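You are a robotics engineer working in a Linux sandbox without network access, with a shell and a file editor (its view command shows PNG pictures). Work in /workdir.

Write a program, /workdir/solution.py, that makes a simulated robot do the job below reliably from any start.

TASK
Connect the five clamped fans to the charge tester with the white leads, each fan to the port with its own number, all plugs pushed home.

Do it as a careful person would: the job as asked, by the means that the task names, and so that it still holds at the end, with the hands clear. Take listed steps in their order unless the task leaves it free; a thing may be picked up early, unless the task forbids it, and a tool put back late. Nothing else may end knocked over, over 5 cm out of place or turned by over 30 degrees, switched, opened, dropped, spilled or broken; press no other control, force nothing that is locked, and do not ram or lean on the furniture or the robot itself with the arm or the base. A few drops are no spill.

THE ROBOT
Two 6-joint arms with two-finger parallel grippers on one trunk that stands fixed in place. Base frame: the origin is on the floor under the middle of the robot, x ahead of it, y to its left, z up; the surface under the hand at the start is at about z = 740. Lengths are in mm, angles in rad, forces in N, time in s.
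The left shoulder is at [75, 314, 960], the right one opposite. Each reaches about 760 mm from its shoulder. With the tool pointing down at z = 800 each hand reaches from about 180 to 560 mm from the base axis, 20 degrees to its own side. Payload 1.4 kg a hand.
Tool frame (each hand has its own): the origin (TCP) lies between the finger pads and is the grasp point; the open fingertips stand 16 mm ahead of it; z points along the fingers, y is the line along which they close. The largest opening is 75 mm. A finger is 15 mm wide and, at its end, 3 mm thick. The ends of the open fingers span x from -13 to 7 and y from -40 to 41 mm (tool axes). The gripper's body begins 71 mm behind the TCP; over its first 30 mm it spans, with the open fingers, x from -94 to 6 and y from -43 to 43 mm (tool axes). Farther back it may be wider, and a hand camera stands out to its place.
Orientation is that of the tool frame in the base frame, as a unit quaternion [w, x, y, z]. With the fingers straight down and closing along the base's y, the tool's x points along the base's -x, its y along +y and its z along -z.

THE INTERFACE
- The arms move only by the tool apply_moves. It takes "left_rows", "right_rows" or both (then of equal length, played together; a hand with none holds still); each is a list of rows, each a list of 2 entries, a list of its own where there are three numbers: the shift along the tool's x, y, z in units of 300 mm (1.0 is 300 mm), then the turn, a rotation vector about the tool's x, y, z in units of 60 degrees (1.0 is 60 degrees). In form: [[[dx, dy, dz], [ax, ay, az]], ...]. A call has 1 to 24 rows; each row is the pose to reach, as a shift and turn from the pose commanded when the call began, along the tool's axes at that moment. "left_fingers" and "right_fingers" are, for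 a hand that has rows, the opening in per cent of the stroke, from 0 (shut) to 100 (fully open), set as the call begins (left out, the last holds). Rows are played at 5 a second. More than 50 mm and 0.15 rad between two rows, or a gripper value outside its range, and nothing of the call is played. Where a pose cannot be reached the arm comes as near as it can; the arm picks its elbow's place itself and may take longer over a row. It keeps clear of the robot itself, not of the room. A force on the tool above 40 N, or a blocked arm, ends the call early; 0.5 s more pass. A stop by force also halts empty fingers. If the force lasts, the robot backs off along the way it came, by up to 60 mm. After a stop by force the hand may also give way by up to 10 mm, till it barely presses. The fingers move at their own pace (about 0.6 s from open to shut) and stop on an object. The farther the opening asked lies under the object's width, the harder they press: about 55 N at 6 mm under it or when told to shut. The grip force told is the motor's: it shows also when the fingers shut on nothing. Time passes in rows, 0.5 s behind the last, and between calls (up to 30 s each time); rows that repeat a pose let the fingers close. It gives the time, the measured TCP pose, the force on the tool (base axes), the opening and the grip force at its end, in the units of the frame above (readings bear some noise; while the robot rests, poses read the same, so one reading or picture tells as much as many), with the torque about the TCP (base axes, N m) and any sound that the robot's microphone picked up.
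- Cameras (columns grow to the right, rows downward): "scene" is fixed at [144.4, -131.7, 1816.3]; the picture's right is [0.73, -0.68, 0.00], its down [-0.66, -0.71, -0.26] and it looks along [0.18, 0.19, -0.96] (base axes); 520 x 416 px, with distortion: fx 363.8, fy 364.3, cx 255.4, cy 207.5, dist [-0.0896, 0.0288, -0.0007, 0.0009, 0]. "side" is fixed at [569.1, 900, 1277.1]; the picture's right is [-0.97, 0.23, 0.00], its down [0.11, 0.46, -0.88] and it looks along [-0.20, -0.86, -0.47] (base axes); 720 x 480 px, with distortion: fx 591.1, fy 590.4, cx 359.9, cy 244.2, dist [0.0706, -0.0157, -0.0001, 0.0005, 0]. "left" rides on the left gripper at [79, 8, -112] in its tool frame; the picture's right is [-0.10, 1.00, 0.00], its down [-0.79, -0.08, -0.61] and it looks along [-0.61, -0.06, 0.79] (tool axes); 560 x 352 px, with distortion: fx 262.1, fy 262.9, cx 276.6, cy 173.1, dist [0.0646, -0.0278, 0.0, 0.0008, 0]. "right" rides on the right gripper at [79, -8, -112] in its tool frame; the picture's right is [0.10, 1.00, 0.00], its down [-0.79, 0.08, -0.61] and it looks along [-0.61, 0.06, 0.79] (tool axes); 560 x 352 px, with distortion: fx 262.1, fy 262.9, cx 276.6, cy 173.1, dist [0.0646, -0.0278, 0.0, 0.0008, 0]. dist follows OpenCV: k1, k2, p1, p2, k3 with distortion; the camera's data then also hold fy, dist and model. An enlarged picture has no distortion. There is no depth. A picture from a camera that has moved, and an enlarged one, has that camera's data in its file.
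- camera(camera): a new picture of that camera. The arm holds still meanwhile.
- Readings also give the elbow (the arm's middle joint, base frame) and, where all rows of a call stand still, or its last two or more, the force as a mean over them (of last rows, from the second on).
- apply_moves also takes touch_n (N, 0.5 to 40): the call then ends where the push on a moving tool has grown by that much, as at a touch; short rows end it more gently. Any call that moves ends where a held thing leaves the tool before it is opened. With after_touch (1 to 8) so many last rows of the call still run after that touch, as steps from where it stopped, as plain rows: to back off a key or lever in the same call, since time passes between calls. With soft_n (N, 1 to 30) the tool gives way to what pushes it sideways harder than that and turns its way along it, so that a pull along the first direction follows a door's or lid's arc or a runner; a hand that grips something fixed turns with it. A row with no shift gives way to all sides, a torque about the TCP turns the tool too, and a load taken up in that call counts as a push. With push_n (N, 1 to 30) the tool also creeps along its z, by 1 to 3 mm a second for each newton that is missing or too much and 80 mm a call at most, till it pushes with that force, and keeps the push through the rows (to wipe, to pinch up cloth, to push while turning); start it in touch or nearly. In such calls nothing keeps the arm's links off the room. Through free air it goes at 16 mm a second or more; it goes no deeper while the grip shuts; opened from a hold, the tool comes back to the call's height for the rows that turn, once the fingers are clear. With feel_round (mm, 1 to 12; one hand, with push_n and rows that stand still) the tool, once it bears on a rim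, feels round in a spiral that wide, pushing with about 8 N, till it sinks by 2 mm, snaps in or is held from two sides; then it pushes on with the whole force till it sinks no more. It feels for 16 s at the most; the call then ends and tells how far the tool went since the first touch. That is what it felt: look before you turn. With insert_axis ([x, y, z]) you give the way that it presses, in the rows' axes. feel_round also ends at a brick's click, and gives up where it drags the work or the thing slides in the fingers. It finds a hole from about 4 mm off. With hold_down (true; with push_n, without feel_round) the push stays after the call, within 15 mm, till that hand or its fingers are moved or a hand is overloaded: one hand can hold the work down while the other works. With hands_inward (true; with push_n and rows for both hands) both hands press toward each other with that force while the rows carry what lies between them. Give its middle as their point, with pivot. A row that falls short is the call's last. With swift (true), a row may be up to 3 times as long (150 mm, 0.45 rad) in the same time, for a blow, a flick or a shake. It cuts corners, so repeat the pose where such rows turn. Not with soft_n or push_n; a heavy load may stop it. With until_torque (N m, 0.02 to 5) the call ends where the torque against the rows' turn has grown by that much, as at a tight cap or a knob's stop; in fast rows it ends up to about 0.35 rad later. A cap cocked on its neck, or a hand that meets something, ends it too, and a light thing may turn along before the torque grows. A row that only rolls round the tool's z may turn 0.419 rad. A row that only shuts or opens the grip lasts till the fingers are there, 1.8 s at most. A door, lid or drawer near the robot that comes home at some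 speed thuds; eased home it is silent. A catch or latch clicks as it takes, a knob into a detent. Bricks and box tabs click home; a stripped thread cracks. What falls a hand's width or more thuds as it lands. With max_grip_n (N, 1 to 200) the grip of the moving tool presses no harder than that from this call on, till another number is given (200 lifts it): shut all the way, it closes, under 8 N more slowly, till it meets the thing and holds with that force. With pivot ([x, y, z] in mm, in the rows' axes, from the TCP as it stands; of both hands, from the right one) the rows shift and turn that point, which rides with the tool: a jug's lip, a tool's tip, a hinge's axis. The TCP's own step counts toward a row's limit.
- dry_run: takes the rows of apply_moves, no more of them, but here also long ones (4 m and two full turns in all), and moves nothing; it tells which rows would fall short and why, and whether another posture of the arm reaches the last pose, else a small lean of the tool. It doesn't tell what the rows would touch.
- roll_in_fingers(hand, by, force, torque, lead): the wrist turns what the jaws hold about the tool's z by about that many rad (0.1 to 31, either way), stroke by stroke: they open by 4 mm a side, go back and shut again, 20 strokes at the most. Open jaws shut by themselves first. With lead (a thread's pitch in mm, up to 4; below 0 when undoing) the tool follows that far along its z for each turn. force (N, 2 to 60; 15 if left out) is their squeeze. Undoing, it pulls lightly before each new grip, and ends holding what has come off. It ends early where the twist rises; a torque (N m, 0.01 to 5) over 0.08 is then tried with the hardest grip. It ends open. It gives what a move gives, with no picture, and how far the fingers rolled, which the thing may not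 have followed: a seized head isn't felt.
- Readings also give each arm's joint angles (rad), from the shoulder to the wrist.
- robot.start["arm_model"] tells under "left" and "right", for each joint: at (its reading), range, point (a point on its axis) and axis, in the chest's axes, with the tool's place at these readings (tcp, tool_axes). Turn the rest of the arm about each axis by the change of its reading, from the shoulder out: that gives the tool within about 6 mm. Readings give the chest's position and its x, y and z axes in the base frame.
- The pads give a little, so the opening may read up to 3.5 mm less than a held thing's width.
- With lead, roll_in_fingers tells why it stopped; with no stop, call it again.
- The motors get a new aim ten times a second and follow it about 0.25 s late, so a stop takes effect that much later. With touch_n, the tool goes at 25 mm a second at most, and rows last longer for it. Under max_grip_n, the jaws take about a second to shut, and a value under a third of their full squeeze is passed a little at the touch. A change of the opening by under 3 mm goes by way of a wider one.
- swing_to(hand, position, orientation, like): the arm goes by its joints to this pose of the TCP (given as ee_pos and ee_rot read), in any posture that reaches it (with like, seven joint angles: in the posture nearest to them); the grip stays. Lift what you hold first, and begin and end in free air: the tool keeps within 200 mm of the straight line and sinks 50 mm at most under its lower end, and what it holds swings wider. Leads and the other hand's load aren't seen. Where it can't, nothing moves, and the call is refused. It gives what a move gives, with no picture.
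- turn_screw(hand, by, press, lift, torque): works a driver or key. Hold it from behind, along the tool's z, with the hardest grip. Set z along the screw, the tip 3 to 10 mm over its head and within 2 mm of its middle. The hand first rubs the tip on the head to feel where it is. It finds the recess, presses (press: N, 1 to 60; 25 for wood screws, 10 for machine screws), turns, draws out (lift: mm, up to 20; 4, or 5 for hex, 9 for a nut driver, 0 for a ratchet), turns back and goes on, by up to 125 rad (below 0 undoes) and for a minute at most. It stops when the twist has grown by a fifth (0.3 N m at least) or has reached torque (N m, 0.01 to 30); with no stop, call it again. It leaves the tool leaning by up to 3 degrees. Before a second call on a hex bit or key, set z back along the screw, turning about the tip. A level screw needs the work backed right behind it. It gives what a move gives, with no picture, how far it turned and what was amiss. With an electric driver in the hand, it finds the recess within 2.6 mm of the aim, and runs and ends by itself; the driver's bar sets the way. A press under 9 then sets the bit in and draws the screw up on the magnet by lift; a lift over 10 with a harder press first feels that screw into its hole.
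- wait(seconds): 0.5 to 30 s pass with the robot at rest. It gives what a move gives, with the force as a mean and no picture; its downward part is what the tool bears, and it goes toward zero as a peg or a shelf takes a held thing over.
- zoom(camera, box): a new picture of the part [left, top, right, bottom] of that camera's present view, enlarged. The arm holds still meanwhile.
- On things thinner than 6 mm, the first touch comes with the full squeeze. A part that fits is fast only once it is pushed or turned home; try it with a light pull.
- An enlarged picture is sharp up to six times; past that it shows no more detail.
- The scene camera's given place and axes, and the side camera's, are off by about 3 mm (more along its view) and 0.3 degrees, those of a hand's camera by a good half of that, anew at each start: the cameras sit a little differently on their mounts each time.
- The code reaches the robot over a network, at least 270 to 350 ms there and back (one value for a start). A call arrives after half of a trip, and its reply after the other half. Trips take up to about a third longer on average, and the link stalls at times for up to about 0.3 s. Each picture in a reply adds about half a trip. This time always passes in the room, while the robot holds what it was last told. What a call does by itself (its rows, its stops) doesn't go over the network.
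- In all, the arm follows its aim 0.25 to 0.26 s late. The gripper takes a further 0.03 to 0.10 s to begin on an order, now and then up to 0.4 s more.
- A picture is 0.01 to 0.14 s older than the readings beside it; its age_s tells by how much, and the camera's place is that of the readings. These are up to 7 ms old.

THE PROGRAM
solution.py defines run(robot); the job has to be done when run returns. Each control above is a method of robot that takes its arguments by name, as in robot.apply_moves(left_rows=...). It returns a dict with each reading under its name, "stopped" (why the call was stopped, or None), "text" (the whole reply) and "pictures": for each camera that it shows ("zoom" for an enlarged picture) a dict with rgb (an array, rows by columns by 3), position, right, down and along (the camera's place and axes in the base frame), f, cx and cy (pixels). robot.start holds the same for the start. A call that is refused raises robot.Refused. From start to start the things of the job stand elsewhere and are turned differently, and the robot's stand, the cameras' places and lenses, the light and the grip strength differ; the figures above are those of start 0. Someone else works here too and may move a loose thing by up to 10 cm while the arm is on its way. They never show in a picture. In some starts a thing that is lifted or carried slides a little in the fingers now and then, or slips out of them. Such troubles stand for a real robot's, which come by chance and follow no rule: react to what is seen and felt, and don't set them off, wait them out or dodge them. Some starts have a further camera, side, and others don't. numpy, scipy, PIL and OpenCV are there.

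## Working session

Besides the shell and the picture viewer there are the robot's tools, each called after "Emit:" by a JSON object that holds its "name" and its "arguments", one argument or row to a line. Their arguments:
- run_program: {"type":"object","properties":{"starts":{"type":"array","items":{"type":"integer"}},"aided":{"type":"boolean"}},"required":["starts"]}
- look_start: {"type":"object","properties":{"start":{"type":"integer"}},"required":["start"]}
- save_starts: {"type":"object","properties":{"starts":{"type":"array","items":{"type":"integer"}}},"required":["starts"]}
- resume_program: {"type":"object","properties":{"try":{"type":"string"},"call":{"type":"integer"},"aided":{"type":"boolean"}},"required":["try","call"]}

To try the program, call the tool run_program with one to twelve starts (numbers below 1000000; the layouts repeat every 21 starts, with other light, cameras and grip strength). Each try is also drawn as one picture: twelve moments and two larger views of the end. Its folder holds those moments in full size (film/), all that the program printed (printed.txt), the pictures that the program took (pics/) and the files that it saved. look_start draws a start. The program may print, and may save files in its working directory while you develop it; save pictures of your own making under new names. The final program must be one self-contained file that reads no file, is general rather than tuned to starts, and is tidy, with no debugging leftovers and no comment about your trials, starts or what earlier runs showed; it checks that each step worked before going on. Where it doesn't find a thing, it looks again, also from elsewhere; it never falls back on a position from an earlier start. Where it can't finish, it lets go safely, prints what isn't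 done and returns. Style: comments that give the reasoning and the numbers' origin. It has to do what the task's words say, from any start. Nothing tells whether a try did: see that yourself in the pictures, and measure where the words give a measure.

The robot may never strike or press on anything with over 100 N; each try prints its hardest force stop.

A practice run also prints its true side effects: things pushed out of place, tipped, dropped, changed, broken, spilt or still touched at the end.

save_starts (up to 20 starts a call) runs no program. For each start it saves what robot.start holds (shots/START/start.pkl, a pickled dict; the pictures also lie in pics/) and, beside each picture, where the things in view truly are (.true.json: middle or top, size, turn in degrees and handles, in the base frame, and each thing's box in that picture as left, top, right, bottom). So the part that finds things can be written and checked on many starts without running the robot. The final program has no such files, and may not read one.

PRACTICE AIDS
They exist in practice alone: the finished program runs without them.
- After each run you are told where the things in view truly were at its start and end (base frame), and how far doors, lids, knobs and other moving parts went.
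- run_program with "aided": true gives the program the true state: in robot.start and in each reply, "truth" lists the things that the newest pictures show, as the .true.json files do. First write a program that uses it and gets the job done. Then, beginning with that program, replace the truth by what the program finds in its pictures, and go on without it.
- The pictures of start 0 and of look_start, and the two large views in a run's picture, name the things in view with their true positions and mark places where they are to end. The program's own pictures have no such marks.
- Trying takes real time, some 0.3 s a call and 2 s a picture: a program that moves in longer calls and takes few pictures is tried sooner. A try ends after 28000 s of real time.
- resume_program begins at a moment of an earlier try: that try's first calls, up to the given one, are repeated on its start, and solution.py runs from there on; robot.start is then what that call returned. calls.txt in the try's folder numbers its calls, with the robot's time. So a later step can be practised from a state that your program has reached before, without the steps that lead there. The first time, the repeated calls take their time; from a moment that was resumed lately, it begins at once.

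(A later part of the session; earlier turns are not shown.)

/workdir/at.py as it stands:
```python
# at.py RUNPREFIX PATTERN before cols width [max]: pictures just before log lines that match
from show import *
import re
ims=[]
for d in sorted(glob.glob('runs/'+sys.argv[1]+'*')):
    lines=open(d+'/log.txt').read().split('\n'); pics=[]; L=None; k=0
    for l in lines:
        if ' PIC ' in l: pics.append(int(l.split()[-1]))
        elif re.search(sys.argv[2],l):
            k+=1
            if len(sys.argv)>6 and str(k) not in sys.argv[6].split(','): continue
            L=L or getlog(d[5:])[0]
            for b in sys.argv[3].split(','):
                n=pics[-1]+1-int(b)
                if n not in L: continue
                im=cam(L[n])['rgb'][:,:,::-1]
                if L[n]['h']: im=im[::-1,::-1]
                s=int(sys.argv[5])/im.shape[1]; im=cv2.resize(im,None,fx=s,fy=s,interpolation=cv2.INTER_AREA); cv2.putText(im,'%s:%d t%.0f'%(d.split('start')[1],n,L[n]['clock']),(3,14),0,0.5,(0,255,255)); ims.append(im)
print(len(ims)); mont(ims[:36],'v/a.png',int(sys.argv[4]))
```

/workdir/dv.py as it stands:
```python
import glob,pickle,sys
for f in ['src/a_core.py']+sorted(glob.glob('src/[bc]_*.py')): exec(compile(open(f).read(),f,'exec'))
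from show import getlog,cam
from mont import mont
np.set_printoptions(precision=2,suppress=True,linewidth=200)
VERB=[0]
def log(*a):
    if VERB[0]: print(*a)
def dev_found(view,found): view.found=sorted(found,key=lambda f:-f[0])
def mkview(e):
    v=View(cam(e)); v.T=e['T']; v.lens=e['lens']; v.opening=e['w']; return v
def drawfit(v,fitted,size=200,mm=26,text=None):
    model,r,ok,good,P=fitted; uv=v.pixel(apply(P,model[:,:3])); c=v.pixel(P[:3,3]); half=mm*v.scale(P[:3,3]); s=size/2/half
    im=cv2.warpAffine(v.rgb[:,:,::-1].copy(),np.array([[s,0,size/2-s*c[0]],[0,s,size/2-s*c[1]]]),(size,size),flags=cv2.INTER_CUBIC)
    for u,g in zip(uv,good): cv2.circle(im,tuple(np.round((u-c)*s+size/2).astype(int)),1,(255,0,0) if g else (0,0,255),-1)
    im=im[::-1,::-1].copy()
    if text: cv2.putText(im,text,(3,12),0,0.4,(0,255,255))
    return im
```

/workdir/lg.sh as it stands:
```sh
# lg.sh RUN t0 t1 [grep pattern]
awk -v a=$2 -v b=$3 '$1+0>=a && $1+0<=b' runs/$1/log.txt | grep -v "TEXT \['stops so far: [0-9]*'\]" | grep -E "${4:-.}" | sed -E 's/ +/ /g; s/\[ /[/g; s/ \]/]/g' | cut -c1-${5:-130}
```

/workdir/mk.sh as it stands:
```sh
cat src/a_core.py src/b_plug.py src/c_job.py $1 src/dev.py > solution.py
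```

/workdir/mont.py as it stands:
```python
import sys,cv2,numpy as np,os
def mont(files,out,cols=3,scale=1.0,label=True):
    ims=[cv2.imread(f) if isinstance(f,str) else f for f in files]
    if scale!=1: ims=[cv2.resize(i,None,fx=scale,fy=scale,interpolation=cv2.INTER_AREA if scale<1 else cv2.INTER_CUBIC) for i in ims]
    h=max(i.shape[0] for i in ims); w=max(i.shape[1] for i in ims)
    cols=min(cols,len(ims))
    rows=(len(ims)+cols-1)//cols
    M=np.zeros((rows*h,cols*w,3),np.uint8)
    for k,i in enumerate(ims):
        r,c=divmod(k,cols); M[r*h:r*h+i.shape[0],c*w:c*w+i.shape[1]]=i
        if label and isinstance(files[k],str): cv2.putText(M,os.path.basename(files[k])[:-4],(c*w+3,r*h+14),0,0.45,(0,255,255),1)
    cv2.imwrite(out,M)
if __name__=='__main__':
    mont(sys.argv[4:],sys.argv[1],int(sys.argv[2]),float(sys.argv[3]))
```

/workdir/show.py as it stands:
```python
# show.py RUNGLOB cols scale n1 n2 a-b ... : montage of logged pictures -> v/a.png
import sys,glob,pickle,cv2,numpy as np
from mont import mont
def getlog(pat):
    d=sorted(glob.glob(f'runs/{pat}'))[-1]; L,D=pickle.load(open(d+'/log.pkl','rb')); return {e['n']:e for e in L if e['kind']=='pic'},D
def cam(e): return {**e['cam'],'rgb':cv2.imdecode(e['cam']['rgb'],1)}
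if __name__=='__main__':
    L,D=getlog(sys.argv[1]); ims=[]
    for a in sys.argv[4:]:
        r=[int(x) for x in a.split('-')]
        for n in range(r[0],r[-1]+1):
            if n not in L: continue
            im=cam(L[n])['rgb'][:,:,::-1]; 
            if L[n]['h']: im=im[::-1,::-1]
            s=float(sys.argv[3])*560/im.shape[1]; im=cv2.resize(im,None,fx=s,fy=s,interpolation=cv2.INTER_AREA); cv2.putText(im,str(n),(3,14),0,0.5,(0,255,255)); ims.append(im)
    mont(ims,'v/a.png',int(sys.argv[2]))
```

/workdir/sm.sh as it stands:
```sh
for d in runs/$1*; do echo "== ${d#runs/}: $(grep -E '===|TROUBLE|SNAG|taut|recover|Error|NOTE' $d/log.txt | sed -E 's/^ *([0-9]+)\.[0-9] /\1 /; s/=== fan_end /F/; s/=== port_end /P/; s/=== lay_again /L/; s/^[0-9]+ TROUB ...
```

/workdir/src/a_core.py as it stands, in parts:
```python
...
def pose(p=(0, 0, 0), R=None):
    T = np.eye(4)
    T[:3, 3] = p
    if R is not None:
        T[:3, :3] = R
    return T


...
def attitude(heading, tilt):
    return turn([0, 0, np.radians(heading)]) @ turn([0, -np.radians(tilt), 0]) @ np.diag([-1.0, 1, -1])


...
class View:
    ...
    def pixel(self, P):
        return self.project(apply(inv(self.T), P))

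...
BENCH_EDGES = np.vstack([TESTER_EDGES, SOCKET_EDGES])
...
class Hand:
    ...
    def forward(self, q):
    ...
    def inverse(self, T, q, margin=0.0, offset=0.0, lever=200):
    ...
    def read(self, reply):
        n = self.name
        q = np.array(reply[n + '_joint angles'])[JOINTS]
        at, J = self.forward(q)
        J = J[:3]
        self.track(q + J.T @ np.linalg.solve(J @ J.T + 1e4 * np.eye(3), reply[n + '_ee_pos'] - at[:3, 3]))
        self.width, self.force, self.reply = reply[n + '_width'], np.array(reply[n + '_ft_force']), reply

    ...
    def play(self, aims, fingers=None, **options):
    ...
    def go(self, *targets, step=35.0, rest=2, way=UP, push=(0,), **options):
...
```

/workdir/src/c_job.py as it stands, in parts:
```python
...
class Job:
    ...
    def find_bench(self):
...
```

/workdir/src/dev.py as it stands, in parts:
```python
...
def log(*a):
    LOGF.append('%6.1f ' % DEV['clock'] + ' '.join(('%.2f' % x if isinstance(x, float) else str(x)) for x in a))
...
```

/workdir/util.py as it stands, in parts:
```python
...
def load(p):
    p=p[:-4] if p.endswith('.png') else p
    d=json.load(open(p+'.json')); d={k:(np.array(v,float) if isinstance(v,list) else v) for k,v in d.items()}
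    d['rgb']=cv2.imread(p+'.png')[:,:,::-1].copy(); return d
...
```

```bash
cd /workdir && cat > ov.py <<'E'
# ov.py RUN cols n... : pictures with the bench model drawn in
from dv import *
L,D=getlog(sys.argv[1]); ims=[]
for n in map(int,sys.argv[3:]):
    v=mkview(L[n]); im=v.rgb[:,:,::-1].copy()
    for u in v.pixel(BENCH_EDGES[:,:3]): cv2.circle(im,tuple(np.round(u).astype(int)),1,(0,0,255),-1)
    im=im[::-1,::-1].copy(); cv2.putText(im,str(n),(3,14),0,0.5,(0,255,255)); ims.append(im)
mont(ims,'v/a.png',int(sys.argv[2]))
E
sh lg.sh 019_start10 150 166 'PIC' | tr '\n' ' '; python3 ov.py 019_start10 3 1 2 4 7 31 33; for s in 0 1 2 3 4 5 6 7 8 9 10 11; do grep -h -m5 learn runs/019_start$s/log.txt | awk '{printf "%s/%s ", $4,$5}'; echo; done
```

```text
 154.0 PIC 28  157.1 PIC 29  162.6 PIC 30  165.5 PIC 31 443/558 267/281 190/208 419/430 260/283 
456/561 334/346 193/208 423/430 252/279 
438/563 282/291 159/210 411/411 250/284 
449/561 75/381 186/208 406/412 259/289 
494/557 281/296 193/211 391/401 263/286 
443/557 274/286 192/209 407/415 260/286 
448/557 311/321 193/211 428/430 256/286 
481/550 314/319 199/214 432/436 267/284 
426/566 283/299 193/215 413/421 258/284 
487/554 280/293 185/213 418/420 272/291 
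251/550 206/289 141/218 186/439 152/284 
481/560 390/411 154/175 430/435 234/284 
```

View /workdir/v/a.png

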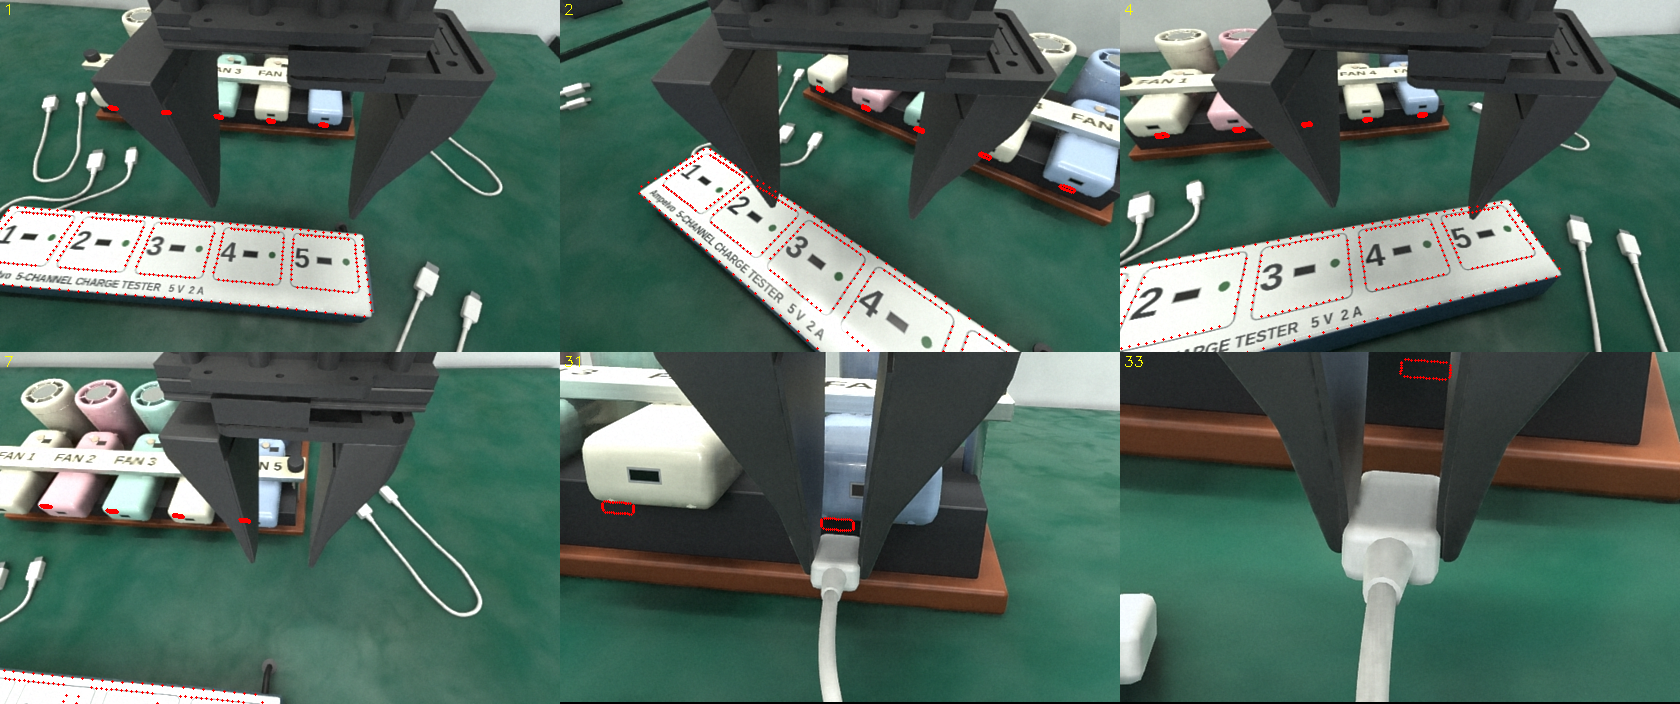

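```bash
cd /workdir && grep -h " learn " runs/019_start{0,1,2,3,4,5,6,7,8,9,11}/log.txt | awk '$6==0{f=int(10*$4/$5); c=$NF; n[f]++; s[f]+=c; if(c>40)b[f]++} END{for(i=0;i<=10;i++) if(n[i]) printf "%d:%d(chi %.0f,%d big) ", i,n[i],s[i]/n[i],b[i]}'; echo; sh lg.sh 019_start8 115 280 'take|miss|follow|TEXT|gripped' 130 | head -24; sh lg.sh 019_start8 240 280 'go|TEXT|pivot|hold' 230; python3 at.py 019_start8 'TROUBLE' 2,1 4 450 1,3,6,9
```

```text
0:1(chi 0,0 big) 1:1(chi 5,0 big) 2:5(chi 6,0 big) 3:3(chi 24,1 big) 4:10(chi 9,0 big) 5:2(chi 5,0 big) 6:21(chi 4,0 big) 7:53(chi 6,0 big) 8:255(chi 5,0 big) 9:360(chi 5,1 big) 10:145(chi 4,0 big) 
 124.2 take wide(96.1 -89.0 -25.2|h20 p-21 r-0|1.00) (False, 28, 1, 32.2)
 130.8 follow wide(96.0 -88.1 -28.5|h19 p-21 r0|1.00)
 130.8 take wide(96.0 -88.1 -28.5|h19 p-21 r0|1.00) (False, 28, 1, 32.2)
 134.8 follow wide(97.3 -87.7 -28.3|h19 p-20 r-0|1.00)
 139.8 follow wide(97.0 -87.4 -29.1|h19 p-20 r-0|1.00)
 139.8 miss -65.14 [-51.4 -25.4 33.9]
 144.9 follow wide(96.6 -87.0 -29.5|h19 p-20 r0|1.00)
 144.9 miss -65.05 [-51.3 -25.4 33.9]
 150.1 follow wide(96.5 -87.1 -29.5|h19 p-20 r0|1.00)
 150.1 miss -65.06 [-51.3 -25.4 34.]
 155.4 follow wide(96.5 -86.9 -29.5|h19 p-20 r0|1.00)
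 155.4 miss -65.10 [-51.3 -25.4 34.]
 160.7 follow wide(96.4 -87.0 -29.5|h19 p-20 r0|1.00)
 160.7 miss -65.08 [-51.3 -25.4 34.1]
 176.7 take wide(95.9 -89.2 -25.4|h20 p-20 r-0|1.00) (False, 28, 1, 32.2)
 183.4 follow wide(96.6 -87.9 -27.7|h19 p-20 r0|1.00)
 183.4 take wide(96.6 -87.9 -27.7|h19 p-20 r0|1.00) (False, 28, 1, 32.2)
 187.7 follow wide(97.7 -87.2 -27.8|h19 p-20 r-0|1.00)
 193.0 follow wide(96.7 -87.5 -28.7|h19 p-20 r-0|1.00)
 193.0 miss -72.15 [-58.3 -28.6 33.8]
 198.4 follow wide(97.1 -87.7 -29.2|h19 p-20 r-0|1.00)
 198.4 miss -71.98 [-58.2 -28.4 33.7]
 204.1 follow wide(95.8 -87.4 -30.8|h19 p-20 r0|1.00)
 204.1 miss -72.02 [-58. -28.5 34.]
 241.5 go r [87.9 -90.3 -6.5] err [-60.9 -30.4 21.3] [-7.2 13.7 1.3] F [-15.4 -9.4 27.] w 31.70 
 247.2 go r [86.6 -90.2 -19.3] err [-60.1 -30.8 33.6] [-7. 13.9 1.2] F [-13.2 -7.6 33.1] w 31.70 
 252.8 go r [90.1 -86.6 -23.8] err [-63.8 -34.9 36.3] [-7.4 14.7 1.] F [-13.1 -9.7 35.5] w 31.70 
 258.7 go r [89.4 -87.3 -25.9] err [-63.9 -34.3 37.1] [-7.6 14.9 1.1] F [-12.6 -8.9 36.2] w 31.70 
 264.6 go r [88.6 -87.4 -27.6] err [-63.3 -34.5 38.6] [-7.8 14.8 1.1] F [-12.9 -8.7 36.7] w 31.70 
 270.6 TEXT ['stopped in row 22 (right hand): the force on the tool passed its limit at 41 N (the readings are from after the stop); the commanded pose is now the measured one']
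 272.9 go r [25. -122.2 15.7] err [-0.4 0. 0.3] [-0. 0.1 0.] F [-1.1 -1.3 2.1] w 32.00 
 277.1 go r [24.6 -122.8 76.3] err [-1.5 -0.6 -9.8] [-0.3 0.6 0.1] F [-0.2 0. -0.5] w 36.00 
8
```

View /workdir/v/a.png

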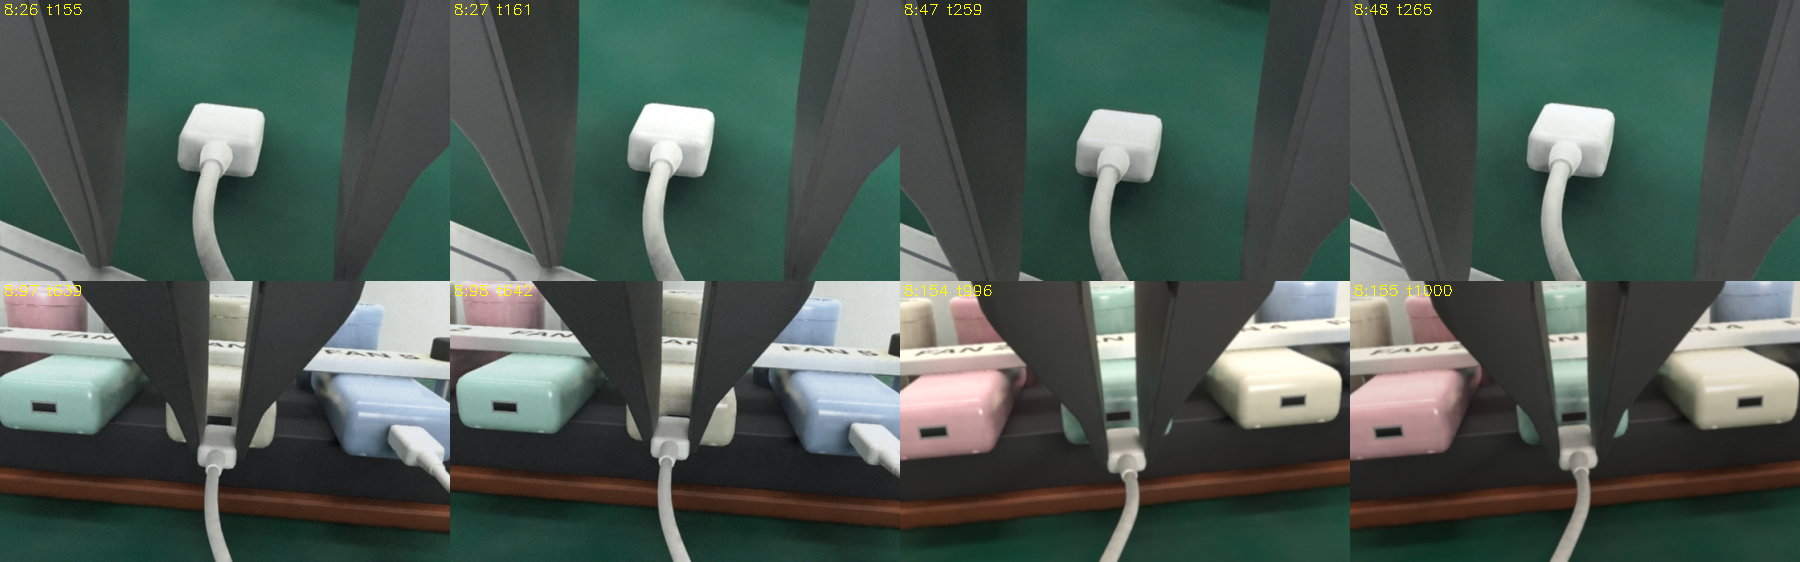

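```bash
cd /workdir && sh lg.sh 019_start8 0 136 'go' 110 | sed -n '1,16p;30,50p'; echo; sh lg.sh 019_start8 636 660 'push|lined|TEXT' 110;  sh lg.sh 019_start8 990 1015 'push|lined|TEXT' 110; cat > fr.py <<'E'
import pickle,glob,sys,numpy as np
np.set_printoptions(precision=1,suppress=True,linewidth=200)
for d in sorted(glob.glob('runs/'+sys.argv[1]+'*')):
    L=pickle.load(open(d+'/log.pkl','rb'))[0]; out=[]
    for h in ('right','left'):
        G=[e for e in L if e['kind']=='go' and e['h']==h and e['rest']>=2]
        if not G: continue
        D=np.array([e['d'] for e in G]); S=np.array([e['short'] for e in G])*1000
        out.append(' '.join('%4.1f'%np.median((S[:,j]*np.sign(D[:,j]))[abs(D[:,j])>.004]) for j in range(6))+' sag %.0f %.0f'%tuple(G[-1]['sag'][1:3]*1000))
    print(d[-7:],' | '.join(out))
E
python3 fr.py 019
```

```text
 3.6 go l [300. 430. 980.] err [0.5 0.5 -0.3] [-0.1 0.2 0.] F [-1.8 -1.5 -0.6] w 74.90 
 8.2 go r [300. -430. 980.] err [-0.8 0.9 -2.5] [-0. 0.5 -0.] F [-1.8 2.4 -0.9] w 74.90 
 13.2 go r [-10. -90. 130.] err [-1.8 -0.3 -0.3] [0.1 0.2 0.2] F [-2.8 -2. -1.1] w 74.90 
 17.0 go r [10. -10. 90.] err [-1.6 -0.4 0.1] [-0.3 0.3 0.1] F [-2.7 -3.3 -1.] w 74.90 
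 20.7 go r [-20. -170. 80.] err [1. 0.5 0.] [0.1 -0.2 -0.] F [2.4 1.2 0.3] w 74.90 
 25.2 go r [-10. -60. 80.] err [-1.7 -1.3 0.1] [-0.2 0.4 0.] F [-2.3 -1.3 -0.2] w 74.90 
 28.7 go r [-52. -85. 75.] err [-0.1 -0.7 -0.4] [-0.2 0.1 -0.4] F [2. 1.8 -0.4] w 74.90 
 33.5 go r [83.8 -190. 115.2] err [-1.6 0.2 0.7] [-0.1 0.1 0.] F [-3.4 -0.6 -0.2] w 30.20 
 39.2 go r [217.8 -345.1 51.7] err [7. -2.9 27.] [-0.5 -3.2 -0.4] F [-2.9 0.9 -0.2] w 30.20 
 45.5 go r [240.7 -328.4 10.8] err [0.9 0. 2.2] [-0. -0.3 -0.1] F [0.6 -0.7 1.1] w 28.10 
 48.6 go r [240. -328.6 -9.2] err [1.2 -0.4 1.6] [-0.3 -0.1 0.] F [-0.5 0.5 0.8] w 28.10 
 51.5 go r [240. -328.2 -20.6] err [0.9 -0.8 1.4] [-0.1 -0.1 0.] F [0.4 0.5 1.4] w 28.10 
 54.2 go r [240.4 -327.1 -21.8] err [-0.7 -2.1 1.1] [0.1 0.2 -0.3] F [-2.2 -1.9 4.2] w 28.10 
 60.9 go r [240.5 -328.8 130.] err [0.9 0.6 1.9] [0.1 0.1 0.4] F [3.3 -0.4 -0.3] w 11.20 
 63.6 go r [240.5 -328.8 200.] err [-0.4 0.6 3.6] [-0. 0.1 0.1] F [3.3 0.6 0.] w 11.20 
 66.3 go r [240.5 -328.8 260.] err [-0. -2.2 3.2] [-0. 0.1 -0.3] F [2.5 0.5 -0.8] w 11.20 
 109.4 go r [160.5 -140. 27.7] err [1.8 0.7 1.8] [0. -0.4 0.] F [-9.5 -0.7 1.5] w 11.20 
 111.3 go r [162.3 -139.3 29.5] err [-1. -0.7 -0.4] [-0.1 0.2 0.1] F [-2.9 -0.3 1.8] w 11.20 
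 115.8 go r [163.1 -139.3 90.1] err [0.4 -0.9 0.5] [-0.1 0.1 0.] F [-0.2 -0.4 0.] w 28.40 
 119.3 go r [79.2 -93. 95.] err [1.5 1.9 6.1] [0.3 -1. 0.1] F [3. 1.8 1.5] w 30.20 
 124.2 go r [92.2 -90.6 58.8] err [-3.8 -0.5 -4.] [-0.5 0.9 0.3] F [0.9 0.8 -1.5] w 30.20 
 130.8 go r [84.9 -93. 12.8] err [-49.2 -23.5 1.4] [-5.3 10. 1.1] F [-11.1 -6.4 15.1] w 32.00 
 134.8 go r [84.8 -92.1 -9.5] err [-47.8 -23.5 23.2] [-5.5 10.5 1.5] F [-13.6 -7.2 25.2] w 32.00 

 638.7 lined up [-1.4 -1.2 -1.6] 0
 642.0 lined up [0.7 1.7 0.2] 0
 646.3 push 3 [2.6 3. -0.2]
 648.4 push 6 [2.7 3. 0.4]
 651.0 TEXT ['stopped in row 6 (right hand): the arm was blocked; the commanded pose is now the measured one']
 996.5 lined up [-6. -0.3 -2.3] 0
 999.6 lined up [-3.8 1. -1.7] 0
1004.4 push 3 [0.9 1.2 -1.2]
1006.6 push 6 [1.5 1.5 -1.7]
1009.4 TEXT ['stopped in row 7 (left hand): the arm was blocked; the commanded pose is now the measured one']
_start0 -1.6  2.1  5.8  1.5  2.2 -1.6 sag 4 3 |  0.6 -0.8  3.2  4.5  2.4  0.5 sag 2 4
_start1  0.5  1.4  4.0 -1.0  0.9  1.3 sag 2 6 | -0.1 -0.2  2.5  2.5  1.1 -0.5 sag 2 5
start10  1.3  0.6  4.1  1.6  0.7 -0.2 sag 5 3 |  0.2 -1.0  7.5  nan -3.6 -0.8 sag 4 2
start11  0.5 -0.8  3.9  1.8  2.7  2.0 sag 4 4 | -0.9  1.0  3.8  1.4  0.8 -1.8 sag 2 3
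_start2 -0.2 -2.1  2.4  1.1  4.0 -1.2 sag 2 2 | -1.5  0.1  3.9  3.3  2.0  0.9 sag -2 10
_start3 -0.9  0.6  4.1  3.0  0.3 -0.4 sag 4 2 | -1.2  0.5  3.8  2.6 -0.8 -0.8 sag 0 8
_start4  0.4 -0.3  1.7 -0.2  2.1  0.3 sag 4 3 | -1.2 -2.1  4.2  3.3  3.2 -2.1 sag 4 0
_start5 -0.8 -1.3  4.0  1.9  1.0 -2.0 sag 3 3 |  1.8 -1.4  2.2  3.1  5.3  3.0 sag -4 8
_start6  0.7  1.0  4.1  0.9 -0.3  1.6 sag 4 2 | -0.1 -1.2  3.7  3.1  0.2 -0.6 sag 4 5
_start7  0.0  0.0  4.4  0.8  1.5 -0.9 sag 3 4 | -0.0 -0.4  3.5  5.5  2.8  1.4 sag 2 1
_start8 -0.3 -0.0  4.8  4.8 -1.7  4.1 sag 6 4 |  0.0 -3.3  3.8  1.9 -2.1  2.3 sag -1 10
_start9 -1.1 -0.1  4.2 -0.0  2.7  0.9 sag 3 2 |  0.5 -0.5  2.5  4.8  4.2 -0.9 sag 5 -4
numpy/_core/fromnumeric.py:3860: RuntimeWarning: Mean of empty slice.
  return _methods._mean(a, axis=axis, dtype=dtype,
numpy/_core/_methods.py:144: RuntimeWarning: invalid value encountered in scalar divide
  ret = ret.dtype.type(ret / rcount)
```

```bash
cd /workdir && cat > ps.py <<'E'
import glob,re,sys,numpy as np,cv2
rows=[]
for d in sorted(glob.glob('runs/'+sys.argv[1]+'*')):
    if d.endswith('019_start10'): continue
    cur=None
    for l in open(d+'/log.txt'):
        if '===' in l: kind='P' if 'port' in l else 'F'; n=l.split()[-1]
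        v=lambda:np.array(re.search(r'\[(.*?)\]',l).group(1).split(),float)
        if 'lined up' in l:
            if cur is None or cur['p']: cur=dict(s=d.split('start')[1],kind=kind,n=n,t=l.split()[0],p=[],snap=False,k=0); rows.append(cur)
            cur['l']=v(); cur['k']+=1
        if ' push ' in l and cur: cur['p'].append((int(l.split()[2]),v()))
        if 'snap' in l and cur: cur['snap']=True
for k in 'FP':
    R=[r for r in rows if r['kind']==k and r['p']]; ok=[r for r in R if r['snap']]
    print(k,len(ok),'/',len(R),'line-ups',np.mean([r['k'] for r in R]).round(1),'snap at',dict(zip(*map(np.ndarray.tolist,np.unique([r['p'][-1][0] for r in ok],return_counts=True)))))
    print(' ok lined',np.mean([r['l'] for r in ok],0).round(1),np.std([r['l'] for r in ok],0).round(1))
    for i in range(3):
        X=np.array([r['p'][i][1] for r in ok if len(r['p'])>i+1])
        if len(X): print(' ok push',i,X.mean(0).round(1),X.std(0).round(1),X.min(0),X.max(0))
    for r in R:
        if not r['snap']: print('  FAIL',r['s'],r['n'],r['t'],r['l'],r['p'][0][1],[float(p[1][0]) for p in r['p']])
E
python3 ps.py 019; grep -h -B1 -A0 "lined up" runs/019_start{1,2,8}/log.txt | grep learn | sed -E 's/ +/ /g' | awk 'NR%9==0' | cut -c1-100; grep -h "corner" runs/019_start{0,1,2,3,6,11}/log.txt | grep wide | sed -E 's/ +/ /g; s/wide\(.*\|//' | cut -c1-100 | head -32
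```

```text
F 59 / 69 line-ups 2.1 snap at {13: 55, 16: 4}
 ok lined [-3.1  0.1 -0.7] [1.4 0.9 0.8]
 ok push 0 [2.5 0.3 0.9] [0.8 1.2 0.6] [-0.4 -2.3 -0.6] [4.4 2.7 2.4]
 ok push 1 [3.9 0.4 1.3] [0.9 1.2 0.7] [ 1.1 -2.5 -0.5] [6.1 3.8 3.1]
 ok push 2 [5.7 0.4 1.7] [1.2 1.2 0.7] [ 2.7 -2.9  0.2] [8.3 3.3 3.3]
  FAIL 2 3 993.8 [-4.4 -0.1 -1.8] [ 2.8  2.9 -1.4] [2.8, 3.9, 4.2, 4.9, 5.8, 4.7, 5.7]
  FAIL 2 3 1287.0 [-2.8  1.  -1.3] [ 2.3  3.5 -1. ] [2.3, 4.0, 4.8, 4.4]
  FAIL 3 2 1202.6 [-4.3  1.7 -0.3] [ 1.1  2.8 -0.6] [1.1, 2.1, 2.5, 2.6, 2.7, 2.7, 2.8]
  FAIL 3 2 1491.5 [-3.   1.1 -1.1] [ 1.1  3.8 -1.7] [1.1, 2.0, 2.9, 3.1, 3.6, 3.1]
  FAIL 4 2 1535.2 [-5.   0.5 -1.8] [ 1.5  2.  -1.6] [1.5, 2.1]
  FAIL 7 5 88.0 [-4.9 -0.3 -0.8] [ 0.9 -1.4 -1.8] [0.9, 2.0, 2.7, 2.8, 2.9, 3.0, 3.1]
  FAIL 8 5 335.7 [-2.5 -0.4 -2.3] [ 3.8 -0.2 -5.5] [3.8]
  FAIL 8 5 359.6 [-2.3 -0.1 -2.1] [ 4.   0.3 -4. ] [4.0, 5.5, 5.9, 5.5, 5.5, 6.0, 6.1]
  FAIL 8 4 638.7 [0.7 1.7 0.2] [ 2.6  3.  -0.2] [2.6, 2.7]
  FAIL 8 3 996.5 [-3.8  1.  -1.7] [ 0.9  1.2 -1.2] [0.9, 1.5]
P 38 / 42 line-ups 1.8 snap at {9: 1, 13: 37}
 ok lined [-2.7  0.1  0.4] [1.1 0.9 0.9]
 ok push 0 [3.1 0.2 1.2] [1.1 0.8 1.1] [ 1.2 -1.  -0.2] [6.6 2.1 4.8]
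 ok push 1 [4.6 0.3 1.2] [1.1 0.8 0.9] [ 2.5 -0.8 -0.3] [7.8 2.9 4.1]
 ok push 2 [6.4 0.2 1.2] [1.4 0.9 0.8] [ 4.1 -1.2 -0.5] [11.   3.   3.2]
  FAIL 11 3 550.9 [-0.6  0.7 -1.1] [ 4.7 -2.3  4.4] [4.7]
  FAIL 2 3 1152.2 [-1.3  1.7 -0. ] [4.4 2.3 1.9] [4.4, 5.6, 6.6, 6.7, 6.7]
  FAIL 9 3 554.8 [-3.3 -0.1  1. ] [ 1.  -2.6  4.2] [1.0, 1.4, 1.5]
  FAIL 9 3 577.3 [-4.3 -0.   1.3] [-0.3  2.1 -1.2] [-0.3, 0.8, 1.1]
 455.4 learn left 76 84 0 [-0.2 -0.6 -0.5] [ 0.2 -0. 0.1] chi 2.74
1239.6 learn left 66 83 0 [-0.5 0.6 0.2] [-0.2 -0.1 -0.1] chi 4.89
1036.2 learn left 61 74 0 [-0.5 0.5 -0.3] [-0.1 -0.1 -0. ] chi 2.37
1319.2 learn left 55 63 0 [-0.1 0.1 0.4] [-0. -0.1 0. ] chi 0.80
 359.6 learn right 70 78 0 [-0.5 0.4 -1.1] [-0.1 -0. -0.1] chi 4.48
 642.0 learn right 38 46 0 [ 0.3 -0.3 -0.3] [ 0.1 0.1 -0. ] chi 1.75
1089.5 learn left 38 46 0 [ 0.4 0.4 -0.4] [-0.1 0.1 0.1] chi 1.84
 157.3 hold 0.85) [-10.6 0.3 20.4] 35.97 was [-7.2 -0. 18.3] 30.10 corner [-4. 0.3 12.5]
 181.9 hold 1.00) [-4.3 0.3 18.8] 67.11 was [-1.7 0.4 22.6] 88.97 corner [-2.7 0.3 8.6]
 200.5 hold 0.79) [-0.8 0.1 18. ] 79.73 was [-1.5 0.3 18.8] 83.11 corner [-1.5 0.1 7.7]
 356.2 hold 0.86) [-6.2 0.2 13.3] 48.65 was [-6.8 -0. 13.2] 48.42 corner [-1.4 0.1 4.2]
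 379.9 hold 0.84) [-0.1 -0. 11.6] 77.35 was [-0.2 0.2 14.4] 82.65 corner [-0.4 -0. 1.3]
 573.6 hold 0.38) [-2.7 0.2 15.9] 48.65 was [-5.5 -0. 13.6] 45.52 corner [2. 0.2 6.7]
1208.2 hold 0.89) [-5. -0.1 13.1] 46.60 was [-5.5 0. 13.1] 47.34 corner [ 0. -0.1 4.1]
1233.2 hold 1.00) [ 1.6 -0. 13.3] 85.87 was [ 2.1 -0.1 14.2] 87.60 corner [-0.1 -0.1 3.2]
1400.2 hold 0.46) [-1.3 -0.2 13.9] 48.38 was [-4.2 -0. 12.5] 47.86 corner [ 3.5 -0.2 4.8]
 139.6 hold 0.95) [-6.5 0.2 13.9] 46.14 was [-6.5 0. 14.1] 46.10 corner [-1.3 0.2 4.9]
 166.2 hold 0.95) [-0.6 0.1 14.3] 88.36 was [ 0.1 0.2 15.1] 84.14 corner [-2.8 0.1 4.3]
 309.0 hold 0.86) [-6. 0.1 13.6] 47.45 was [-6.3 0. 13.6] 47.51 corner [-1.1 0.1 4.5]
 337.2 hold 0.84) [-4.1 0.3 17.2] 78.06 was [-0.1 0. 14.8] 81.45 corner [-4.5 0.3 6.9]
1041.3 hold 0.85) [-6.2 -0. 13.4] 48.29 was [-6.5 -0. 13.4] 47.65 corner [-1.4 -0. 4.3]
1067.4 hold 0.88) [-1.2 0. 14.1] 83.28 was [ 0.3 -0. 14.5] 85.29 corner [-2.5 0. 3.8]
1206.8 hold 0.96) [-5.3 -0.1 13.4] 45.18 was [-5.4 -0. 13.5] 45.69 corner [-0. -0.1 4.5]
1232.1 hold 0.97) [ 0.1 0. 14.3] 83.35 was [ 1.5 0.1 14.7] 84.17 corner [-1.2 -0. 4. ]
 121.0 hold 0.78) [-6.9 0.2 17.8] 27.52 was [-7.1 0. 18. ] 27.50 corner [ 0.8 0.1 10.9]
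 152.3 hold 1.00) [ 3.8 0. 21.5] 88.44 was [ 2.9 0.2 21. ] 87.52 corner [ 1.6 -0. 11.5]
 321.4 hold 0.55) [-5.4 0.2 13.5] 44.08 was [-5.8 -0. 13.3] 46.92 corner [0. 0.2 4.7]
 138.2 hold 0.96) [-5.1 0.3 13.6] 46.39 was [-5.3 0. 13.7] 46.63 corner [0. 0.3 4.6]
 167.2 hold 1.00) [ 3.2 0.1 13.8] 92.96 was [ 2. 0.2 14.7] 87.38 corner [0.2 0.1 3.9]
 472.9 hold 0.88) [-6.8 0.1 13.7] 46.68 was [-6.5 -0. 14.1] 47.14 corner [-1.7 0.1 4.7]
 501.1 hold 0.96) [ 1.2 -0.3 8.9] 74.13 was [-0.7 0.2 15. ] 81.68 corner [ 1.6 -0.3 -1.4]
 526.2 hold 0.95) [ 1.5 -0.1 11.7] 90.65 was [ 2.7 -0.3 8.8] 82.13 corner [-1.1 -0.1 1.7]
 141.8 hold 0.96) [-5. 0.2 13.3] 45.47 was [-5.2 -0. 13.5] 46.10 corner [0.2 0.2 4.5]
 168.6 hold 1.00) [ 1.2 0.1 13.8] 89.86 was [ 1.8 0.1 14.6] 84.47 corner [-1.3 0.1 3.8]
 308.5 hold 0.86) [-7.2 0.2 14.4] 46.54 was [-7.2 0. 14.4] 46.65 corner [-2.1 0.2 5.4]
 332.4 hold 0.86) [-2.5 0.1 15.2] 80.96 was [-1. 0.2 15.6] 82.54 corner [-3.4 0.1 4.9]
 523.1 hold 0.30) [-7.8 -0.1 12.8] 38.73 was [-6.6 -0. 13.7] 47.49 corner [-1.6 -0.1 4.6]
1111.7 hold 0.89) [-7.2 0.1 14.2] 46.60 was [-7.4 -0. 14. ] 47.12 corner [-2.1 0.1 5.2]
1135.9 hold 0.92) [-1.4 0.2 13.5] 82.18 was [-0.9 0. 15.5] 82.60 corner [-2.5 0.2 3.2]
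```

```bash
cd /workdir && cat > ld.py <<'E'
# first look for the wide plug after each fan insertion
from show import *
import re
ims=[];ok=[]
for d in sorted(glob.glob('runs/'+sys.argv[1]+'*')):
    L=None; snap=False; want=0
    for l in open(d+'/log.txt'):
        if '===' in l:
            if 'port_end' in l and snap and last!='port_end': want=1; n=int(l.split()[-1])
            last=l.split()[2]; snap=False
        if 'snap' in l: snap=True
        if ' PIC ' in l: pic=int(l.split()[-1])
        if want and ' scan ' in l:
            want=0; ps=[(m[0],*map(float,m[1:])) for m in re.findall(r'(wide|small)\((\S+) (\S+) \S+\|h(\S+) p(\S+) r(\S+)\|',l)]
            ps=[(p[0][0],p[1],round(p[2]-70*(3-n)),*p[3:]) for p in ps]; near=[p for p in ps if np.hypot(p[1]-100,p[2]-47)<110]
            if len(near)==1 and near[0][0]=='w' and np.hypot(near[0][1]-100,near[0][2]-47)<20 and abs(near[0][3]-15)<30: ok.append(near[0][1:]); continue
            L=L or getlog(d[5:])[0]; print(d[9:],n,near)
            im=cv2.resize(cam(L[pic])['rgb'][::-1,::-1,::-1][70:,100:460],None,fx=.72,fy=.72,interpolation=cv2.INTER_AREA); cv2.putText(im,'%s n%d :%d'%(d[14:],n,pic),(3,14),0,0.5,(0,255,255)); ims.append(im)
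print(len(ok),np.mean(ok,0).round(),np.std(ok,0).round()); mont(ims,'v/a.png',6)
E
python3 ld.py 019; sh lg.sh 019_start4 385 450 'take|miss|gripped|scan' 150
```

```text
start0 5 [('w', 123.8, 23, -76.0, -51.0, 44.0)]
start0 1 [('w', 99.5, 49, 15.0, -0.0, 1.0), ('w', 82.1, 98, -161.0, -1.0, -90.0)]
start2 5 [('w', 96.9, 9, -22.0, -1.0, 1.0)]
start2 4 [('w', 104.0, 55, 16.0, -21.0, 0.0), ('w', 32.0, 50, 90.0, 0.0, 90.0)]
start2 3 [('w', 99.1, 66, 32.0, -21.0, 0.0), ('s', 138.7, -1, 41.0, 0.0, -0.0)]
start2 3 [('w', 131.9, -3, 29.0, -21.0, 45.0)]
start3 4 [('w', 137.2, 11, -34.0, -1.0, 0.0)]
start3 2 [('w', 108.4, 51, -42.0, 1.0, 89.0)]
start4 3 []
start4 2 [('w', 94.1, 25, -1.0, -0.0, 42.0)]
start5 3 [('w', 128.0, 88, 44.0, -0.0, 0.0)]
start6 2 [('w', 101.2, 55, 13.0, -21.0, -2.0), ('s', 103.0, -24, 17.0, -24.0, -87.0)]
start7 2 [('w', 102.4, 53, 15.0, -0.0, 1.0), ('s', 95.4, -39, 15.0, -0.0, -90.0)]
start8 3 [('w', 103.8, 88, 34.0, -21.0, 1.0)]
start9 3 [('w', 91.8, 78, 39.0, -21.0, -2.0)]
start9 2 [('w', 103.5, 52, 14.0, -0.0, 1.0), ('s', 145.9, 0, 45.0, -22.0, -0.0)]
start9 1 [('w', 120.5, 75, 10.0, -1.0, -0.0)]
34 [101.  51.  14. -14.  -0.] [ 4.  5.  5. 10.  1.]
 392.3 scan (100, 190) [wide(66.2 209.5 -31.2|h-10 p-0 r0|1.00), wide(172.3 450.6 -31.4|h-35 p-1 r1|1.00), small(60.5 167.7 -31.2|h-10 p-0 r1|0.98), s
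 397.2 scan [60.5 167.7 -31.2] [wide(66.5 210.4 -32.4|h-10 p1 r2|1.00), small(60.3 168.1 -30.8|h-10 p-0 r-0|1.00)]
 397.2 take small(59.7 168.5 -29.9|h-10 p-2 r0|1.00) (False, 18, 1, 28.6)
 403.1 take small(58.7 168.5 -31.5|h-10 p-2 r-0|0.93) (False, 18, 1, 28.6)
 408.9 miss -0.33 [-0.4 -0.8 2.5]
 411.5 miss -0.50 [-0.6 -0.8 2.5]
 414.0 miss -0.31 [-0.4 -0.8 2.6]
 416.2 gripped 11.30
```

View /workdir/v/a.png

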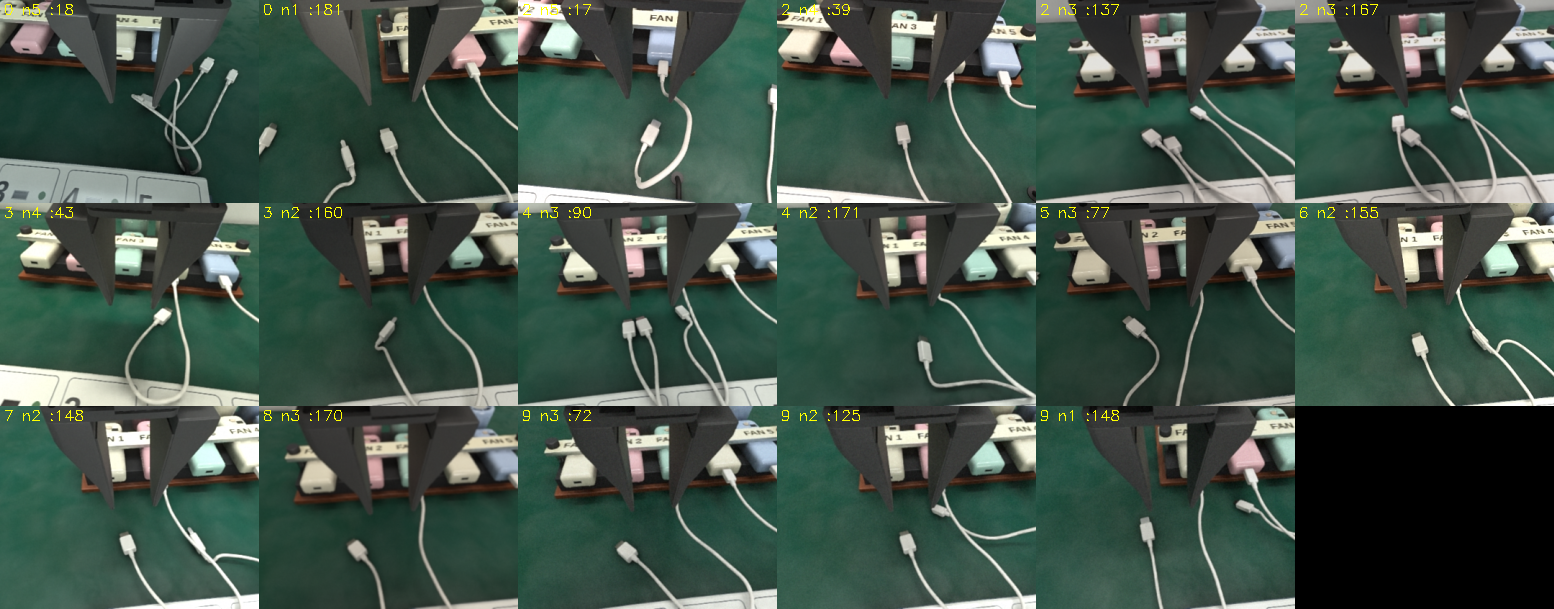

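```bash
cd /workdir
cat > exp.py <<'E'
def run(robot):
    job=Job(robot); job.find_bench(); H=job.right
    T0=pose([0,-200,200],attitude(0,20))
    for j in range(6):
        for k in (1,):
            H.go(T0,rest=4); q=H.inverse(H.aim,H.q)[0]; e=np.eye(6)[j]*(-1 if j in(1,3) else 1); v=0.07 if j>2 else 0.05
            H.play([H.forward(q+e*v*i)[0] for i in range(1,6)]); t0=H.reply['clock']; out=[(0,H.q[j])]
            for i in range(3):
                H.read(robot.wait(seconds=0.5)); out.append((H.reply['clock']-t0,H.q[j]))
            print(j,*['%.2f:%.1f'%(t,abs(x-out[-1][1])*1000) for t,x in out[:-1]],end=' | ')
E
sh mk.sh exp.py
```

```text
(no output)
```

Emit:
{"name": "run_program", "arguments": {
  "starts": [8,1]
}}

```text
start 8: the program ran to its end; ended at 65 s after 33 calls; force stops 0; side effects: none; picture: runs/020_start8/film.png
truly, at the start (base frame, mm): charging lead middle [479.0, 475.0, 742.0]; wide plug middle [572.0, 485.0, 744.0], turned -97.0 degrees; small plug middle [566.0, 443.0, 744.0], turned -97.0 degrees; charging lead middle [464.0, 414.0, 742.0]; wide plug middle [552.0, 386.0, 744.0], turned -121.0 degrees; small plug middle [530.0, 350.0, 744.0], turned -121.0 degrees; charging lead middle [431.0, 216.0, 742.0]; wide plug middle [503.0, 177.0, 744.0], turned -112.0 degrees; small plug middle [487.0, 138.0, 744.0], turned -112.0 degrees; charging lead middle [289.0, -289.0, 742.0]; wide plug middle [360.0, -228.0, 744.0], turned -62.0 degrees; small plug middle [379.0, -265.0, 744.0], turned -62.0 degrees; charging lead middle [556.0, -339.0, 742.0]; wide plug middle [619.0, -271.0, 744.0], turned -55.0 degrees; small plug middle [642.0, -305.0, 744.0], turned -55.0 degrees
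truly, at the end (base frame, mm): charging lead middle [479.0, 475.0, 742.0]; wide plug middle [572.0, 485.0, 744.0], turned -97.0 degrees; small plug middle [566.0, 443.0, 744.0], turned -97.0 degrees; charging lead middle [464.0, 414.0, 742.0]; wide plug middle [552.0, 386.0, 744.0], turned -121.0 degrees; small plug middle [530.0, 350.0, 744.0], turned -121.0 degrees; charging lead middle [431.0, 216.0, 742.0]; wide plug middle [503.0, 177.0, 744.0], turned -112.0 degrees; small plug middle [487.0, 138.0, 744.0], turned -112.0 degrees; charging lead middle [289.0, -289.0, 742.0]; wide plug middle [360.0, -228.0, 744.0], turned -62.0 degrees; small plug middle [379.0, -265.0, 744.0], turned -62.0 degrees; charging lead middle [556.0, -339.0, 742.0]; wide plug middle [619.0, -271.0, 744.0], turned -55.0 degrees; small plug middle [642.0, -305.0, 744.0], turned -55.0 degrees
0 0.00:0.2 1.40:0.2 2.80:0.2 | 1 0.00:0.3 1.40:0.0 2.80:0.2 | 2 0.00:1.6 1.40:0.4 2.80:0.2 | 3 0.00:12.1 1.40:0.3 2.80:0.2 | 4 0.00:12.2 1.30:0.0 2.70:0.1 | 5 0.00:15.0 1.40:0.0 2.70:0.0 |

start 1: the program ran to its end; ended at 62 s after 33 calls; force stops 0; side effects: none; picture: runs/020_start1/film.png
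truly, at the start (base frame, mm): charging lead middle [401.0, 508.0, 742.0]; wide plug middle [486.0, 545.0, 744.0], turned -79.0 degrees; small plug middle [494.0, 504.0, 744.0], turned -79.0 degrees; charging lead middle [375.0, 427.0, 742.0]; wide plug middle [468.0, 425.0, 744.0], turned -104.0 degrees; small plug middle [457.0, 384.0, 744.0], turned -104.0 degrees; charging lead middle [485.0, 306.0, 742.0]; wide plug middle [578.0, 304.0, 744.0], turned -105.0 degrees; small plug middle [567.0, 263.0, 744.0], turned -105.0 degrees; charging lead middle [461.0, -159.0, 742.0]; wide plug middle [554.0, -183.0, 744.0], turned -126.0 degrees; small plug middle [529.0, -217.0, 744.0], turned -126.0 degrees; charging lead middle [399.0, -292.0, 742.0]; wide plug middle [492.0, -301.0, 744.0], turned -108.0 degrees; small plug middle [479.0, -340.0, 744.0], turned -108.0 degrees
truly, at the end (base frame, mm): charging lead middle [401.0, 508.0, 742.0]; wide plug middle [486.0, 545.0, 744.0], turned -79.0 degrees; small plug middle [494.0, 504.0, 744.0], turned -79.0 degrees; charging lead middle [375.0, 427.0, 742.0]; wide plug middle [468.0, 425.0, 744.0], turned -104.0 degrees; small plug middle [457.0, 384.0, 744.0], turned -104.0 degrees; charging lead middle [485.0, 306.0, 742.0]; wide plug middle [578.0, 304.0, 744.0], turned -105.0 degrees; small plug middle [567.0, 263.0, 744.0], turned -105.0 degrees; charging lead middle [461.0, -159.0, 742.0]; wide plug middle [554.0, -183.0, 744.0], turned -126.0 degrees; small plug middle [529.0, -217.0, 744.0], turned -126.0 degrees; charging lead middle [399.0, -292.0, 742.0]; wide plug middle [492.0, -301.0, 744.0], turned -108.0 degrees; small plug middle [479.0, -340.0, 744.0], turned -108.0 degrees
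0 0.00:0.8 1.40:0.5 2.80:0.2 | 1 0.00:1.0 1.30:0.5 2.60:0.3 | 2 0.00:0.4 1.40:0.2 2.80:0.0 | 3 0.00:13.9 1.40:0.6 2.70:0.0 | 4 0.00:11.8 1.30:0.1 2.60:0.1 | 5 0.00:17.0 1.30:0.0 2.60:0.0 |
```

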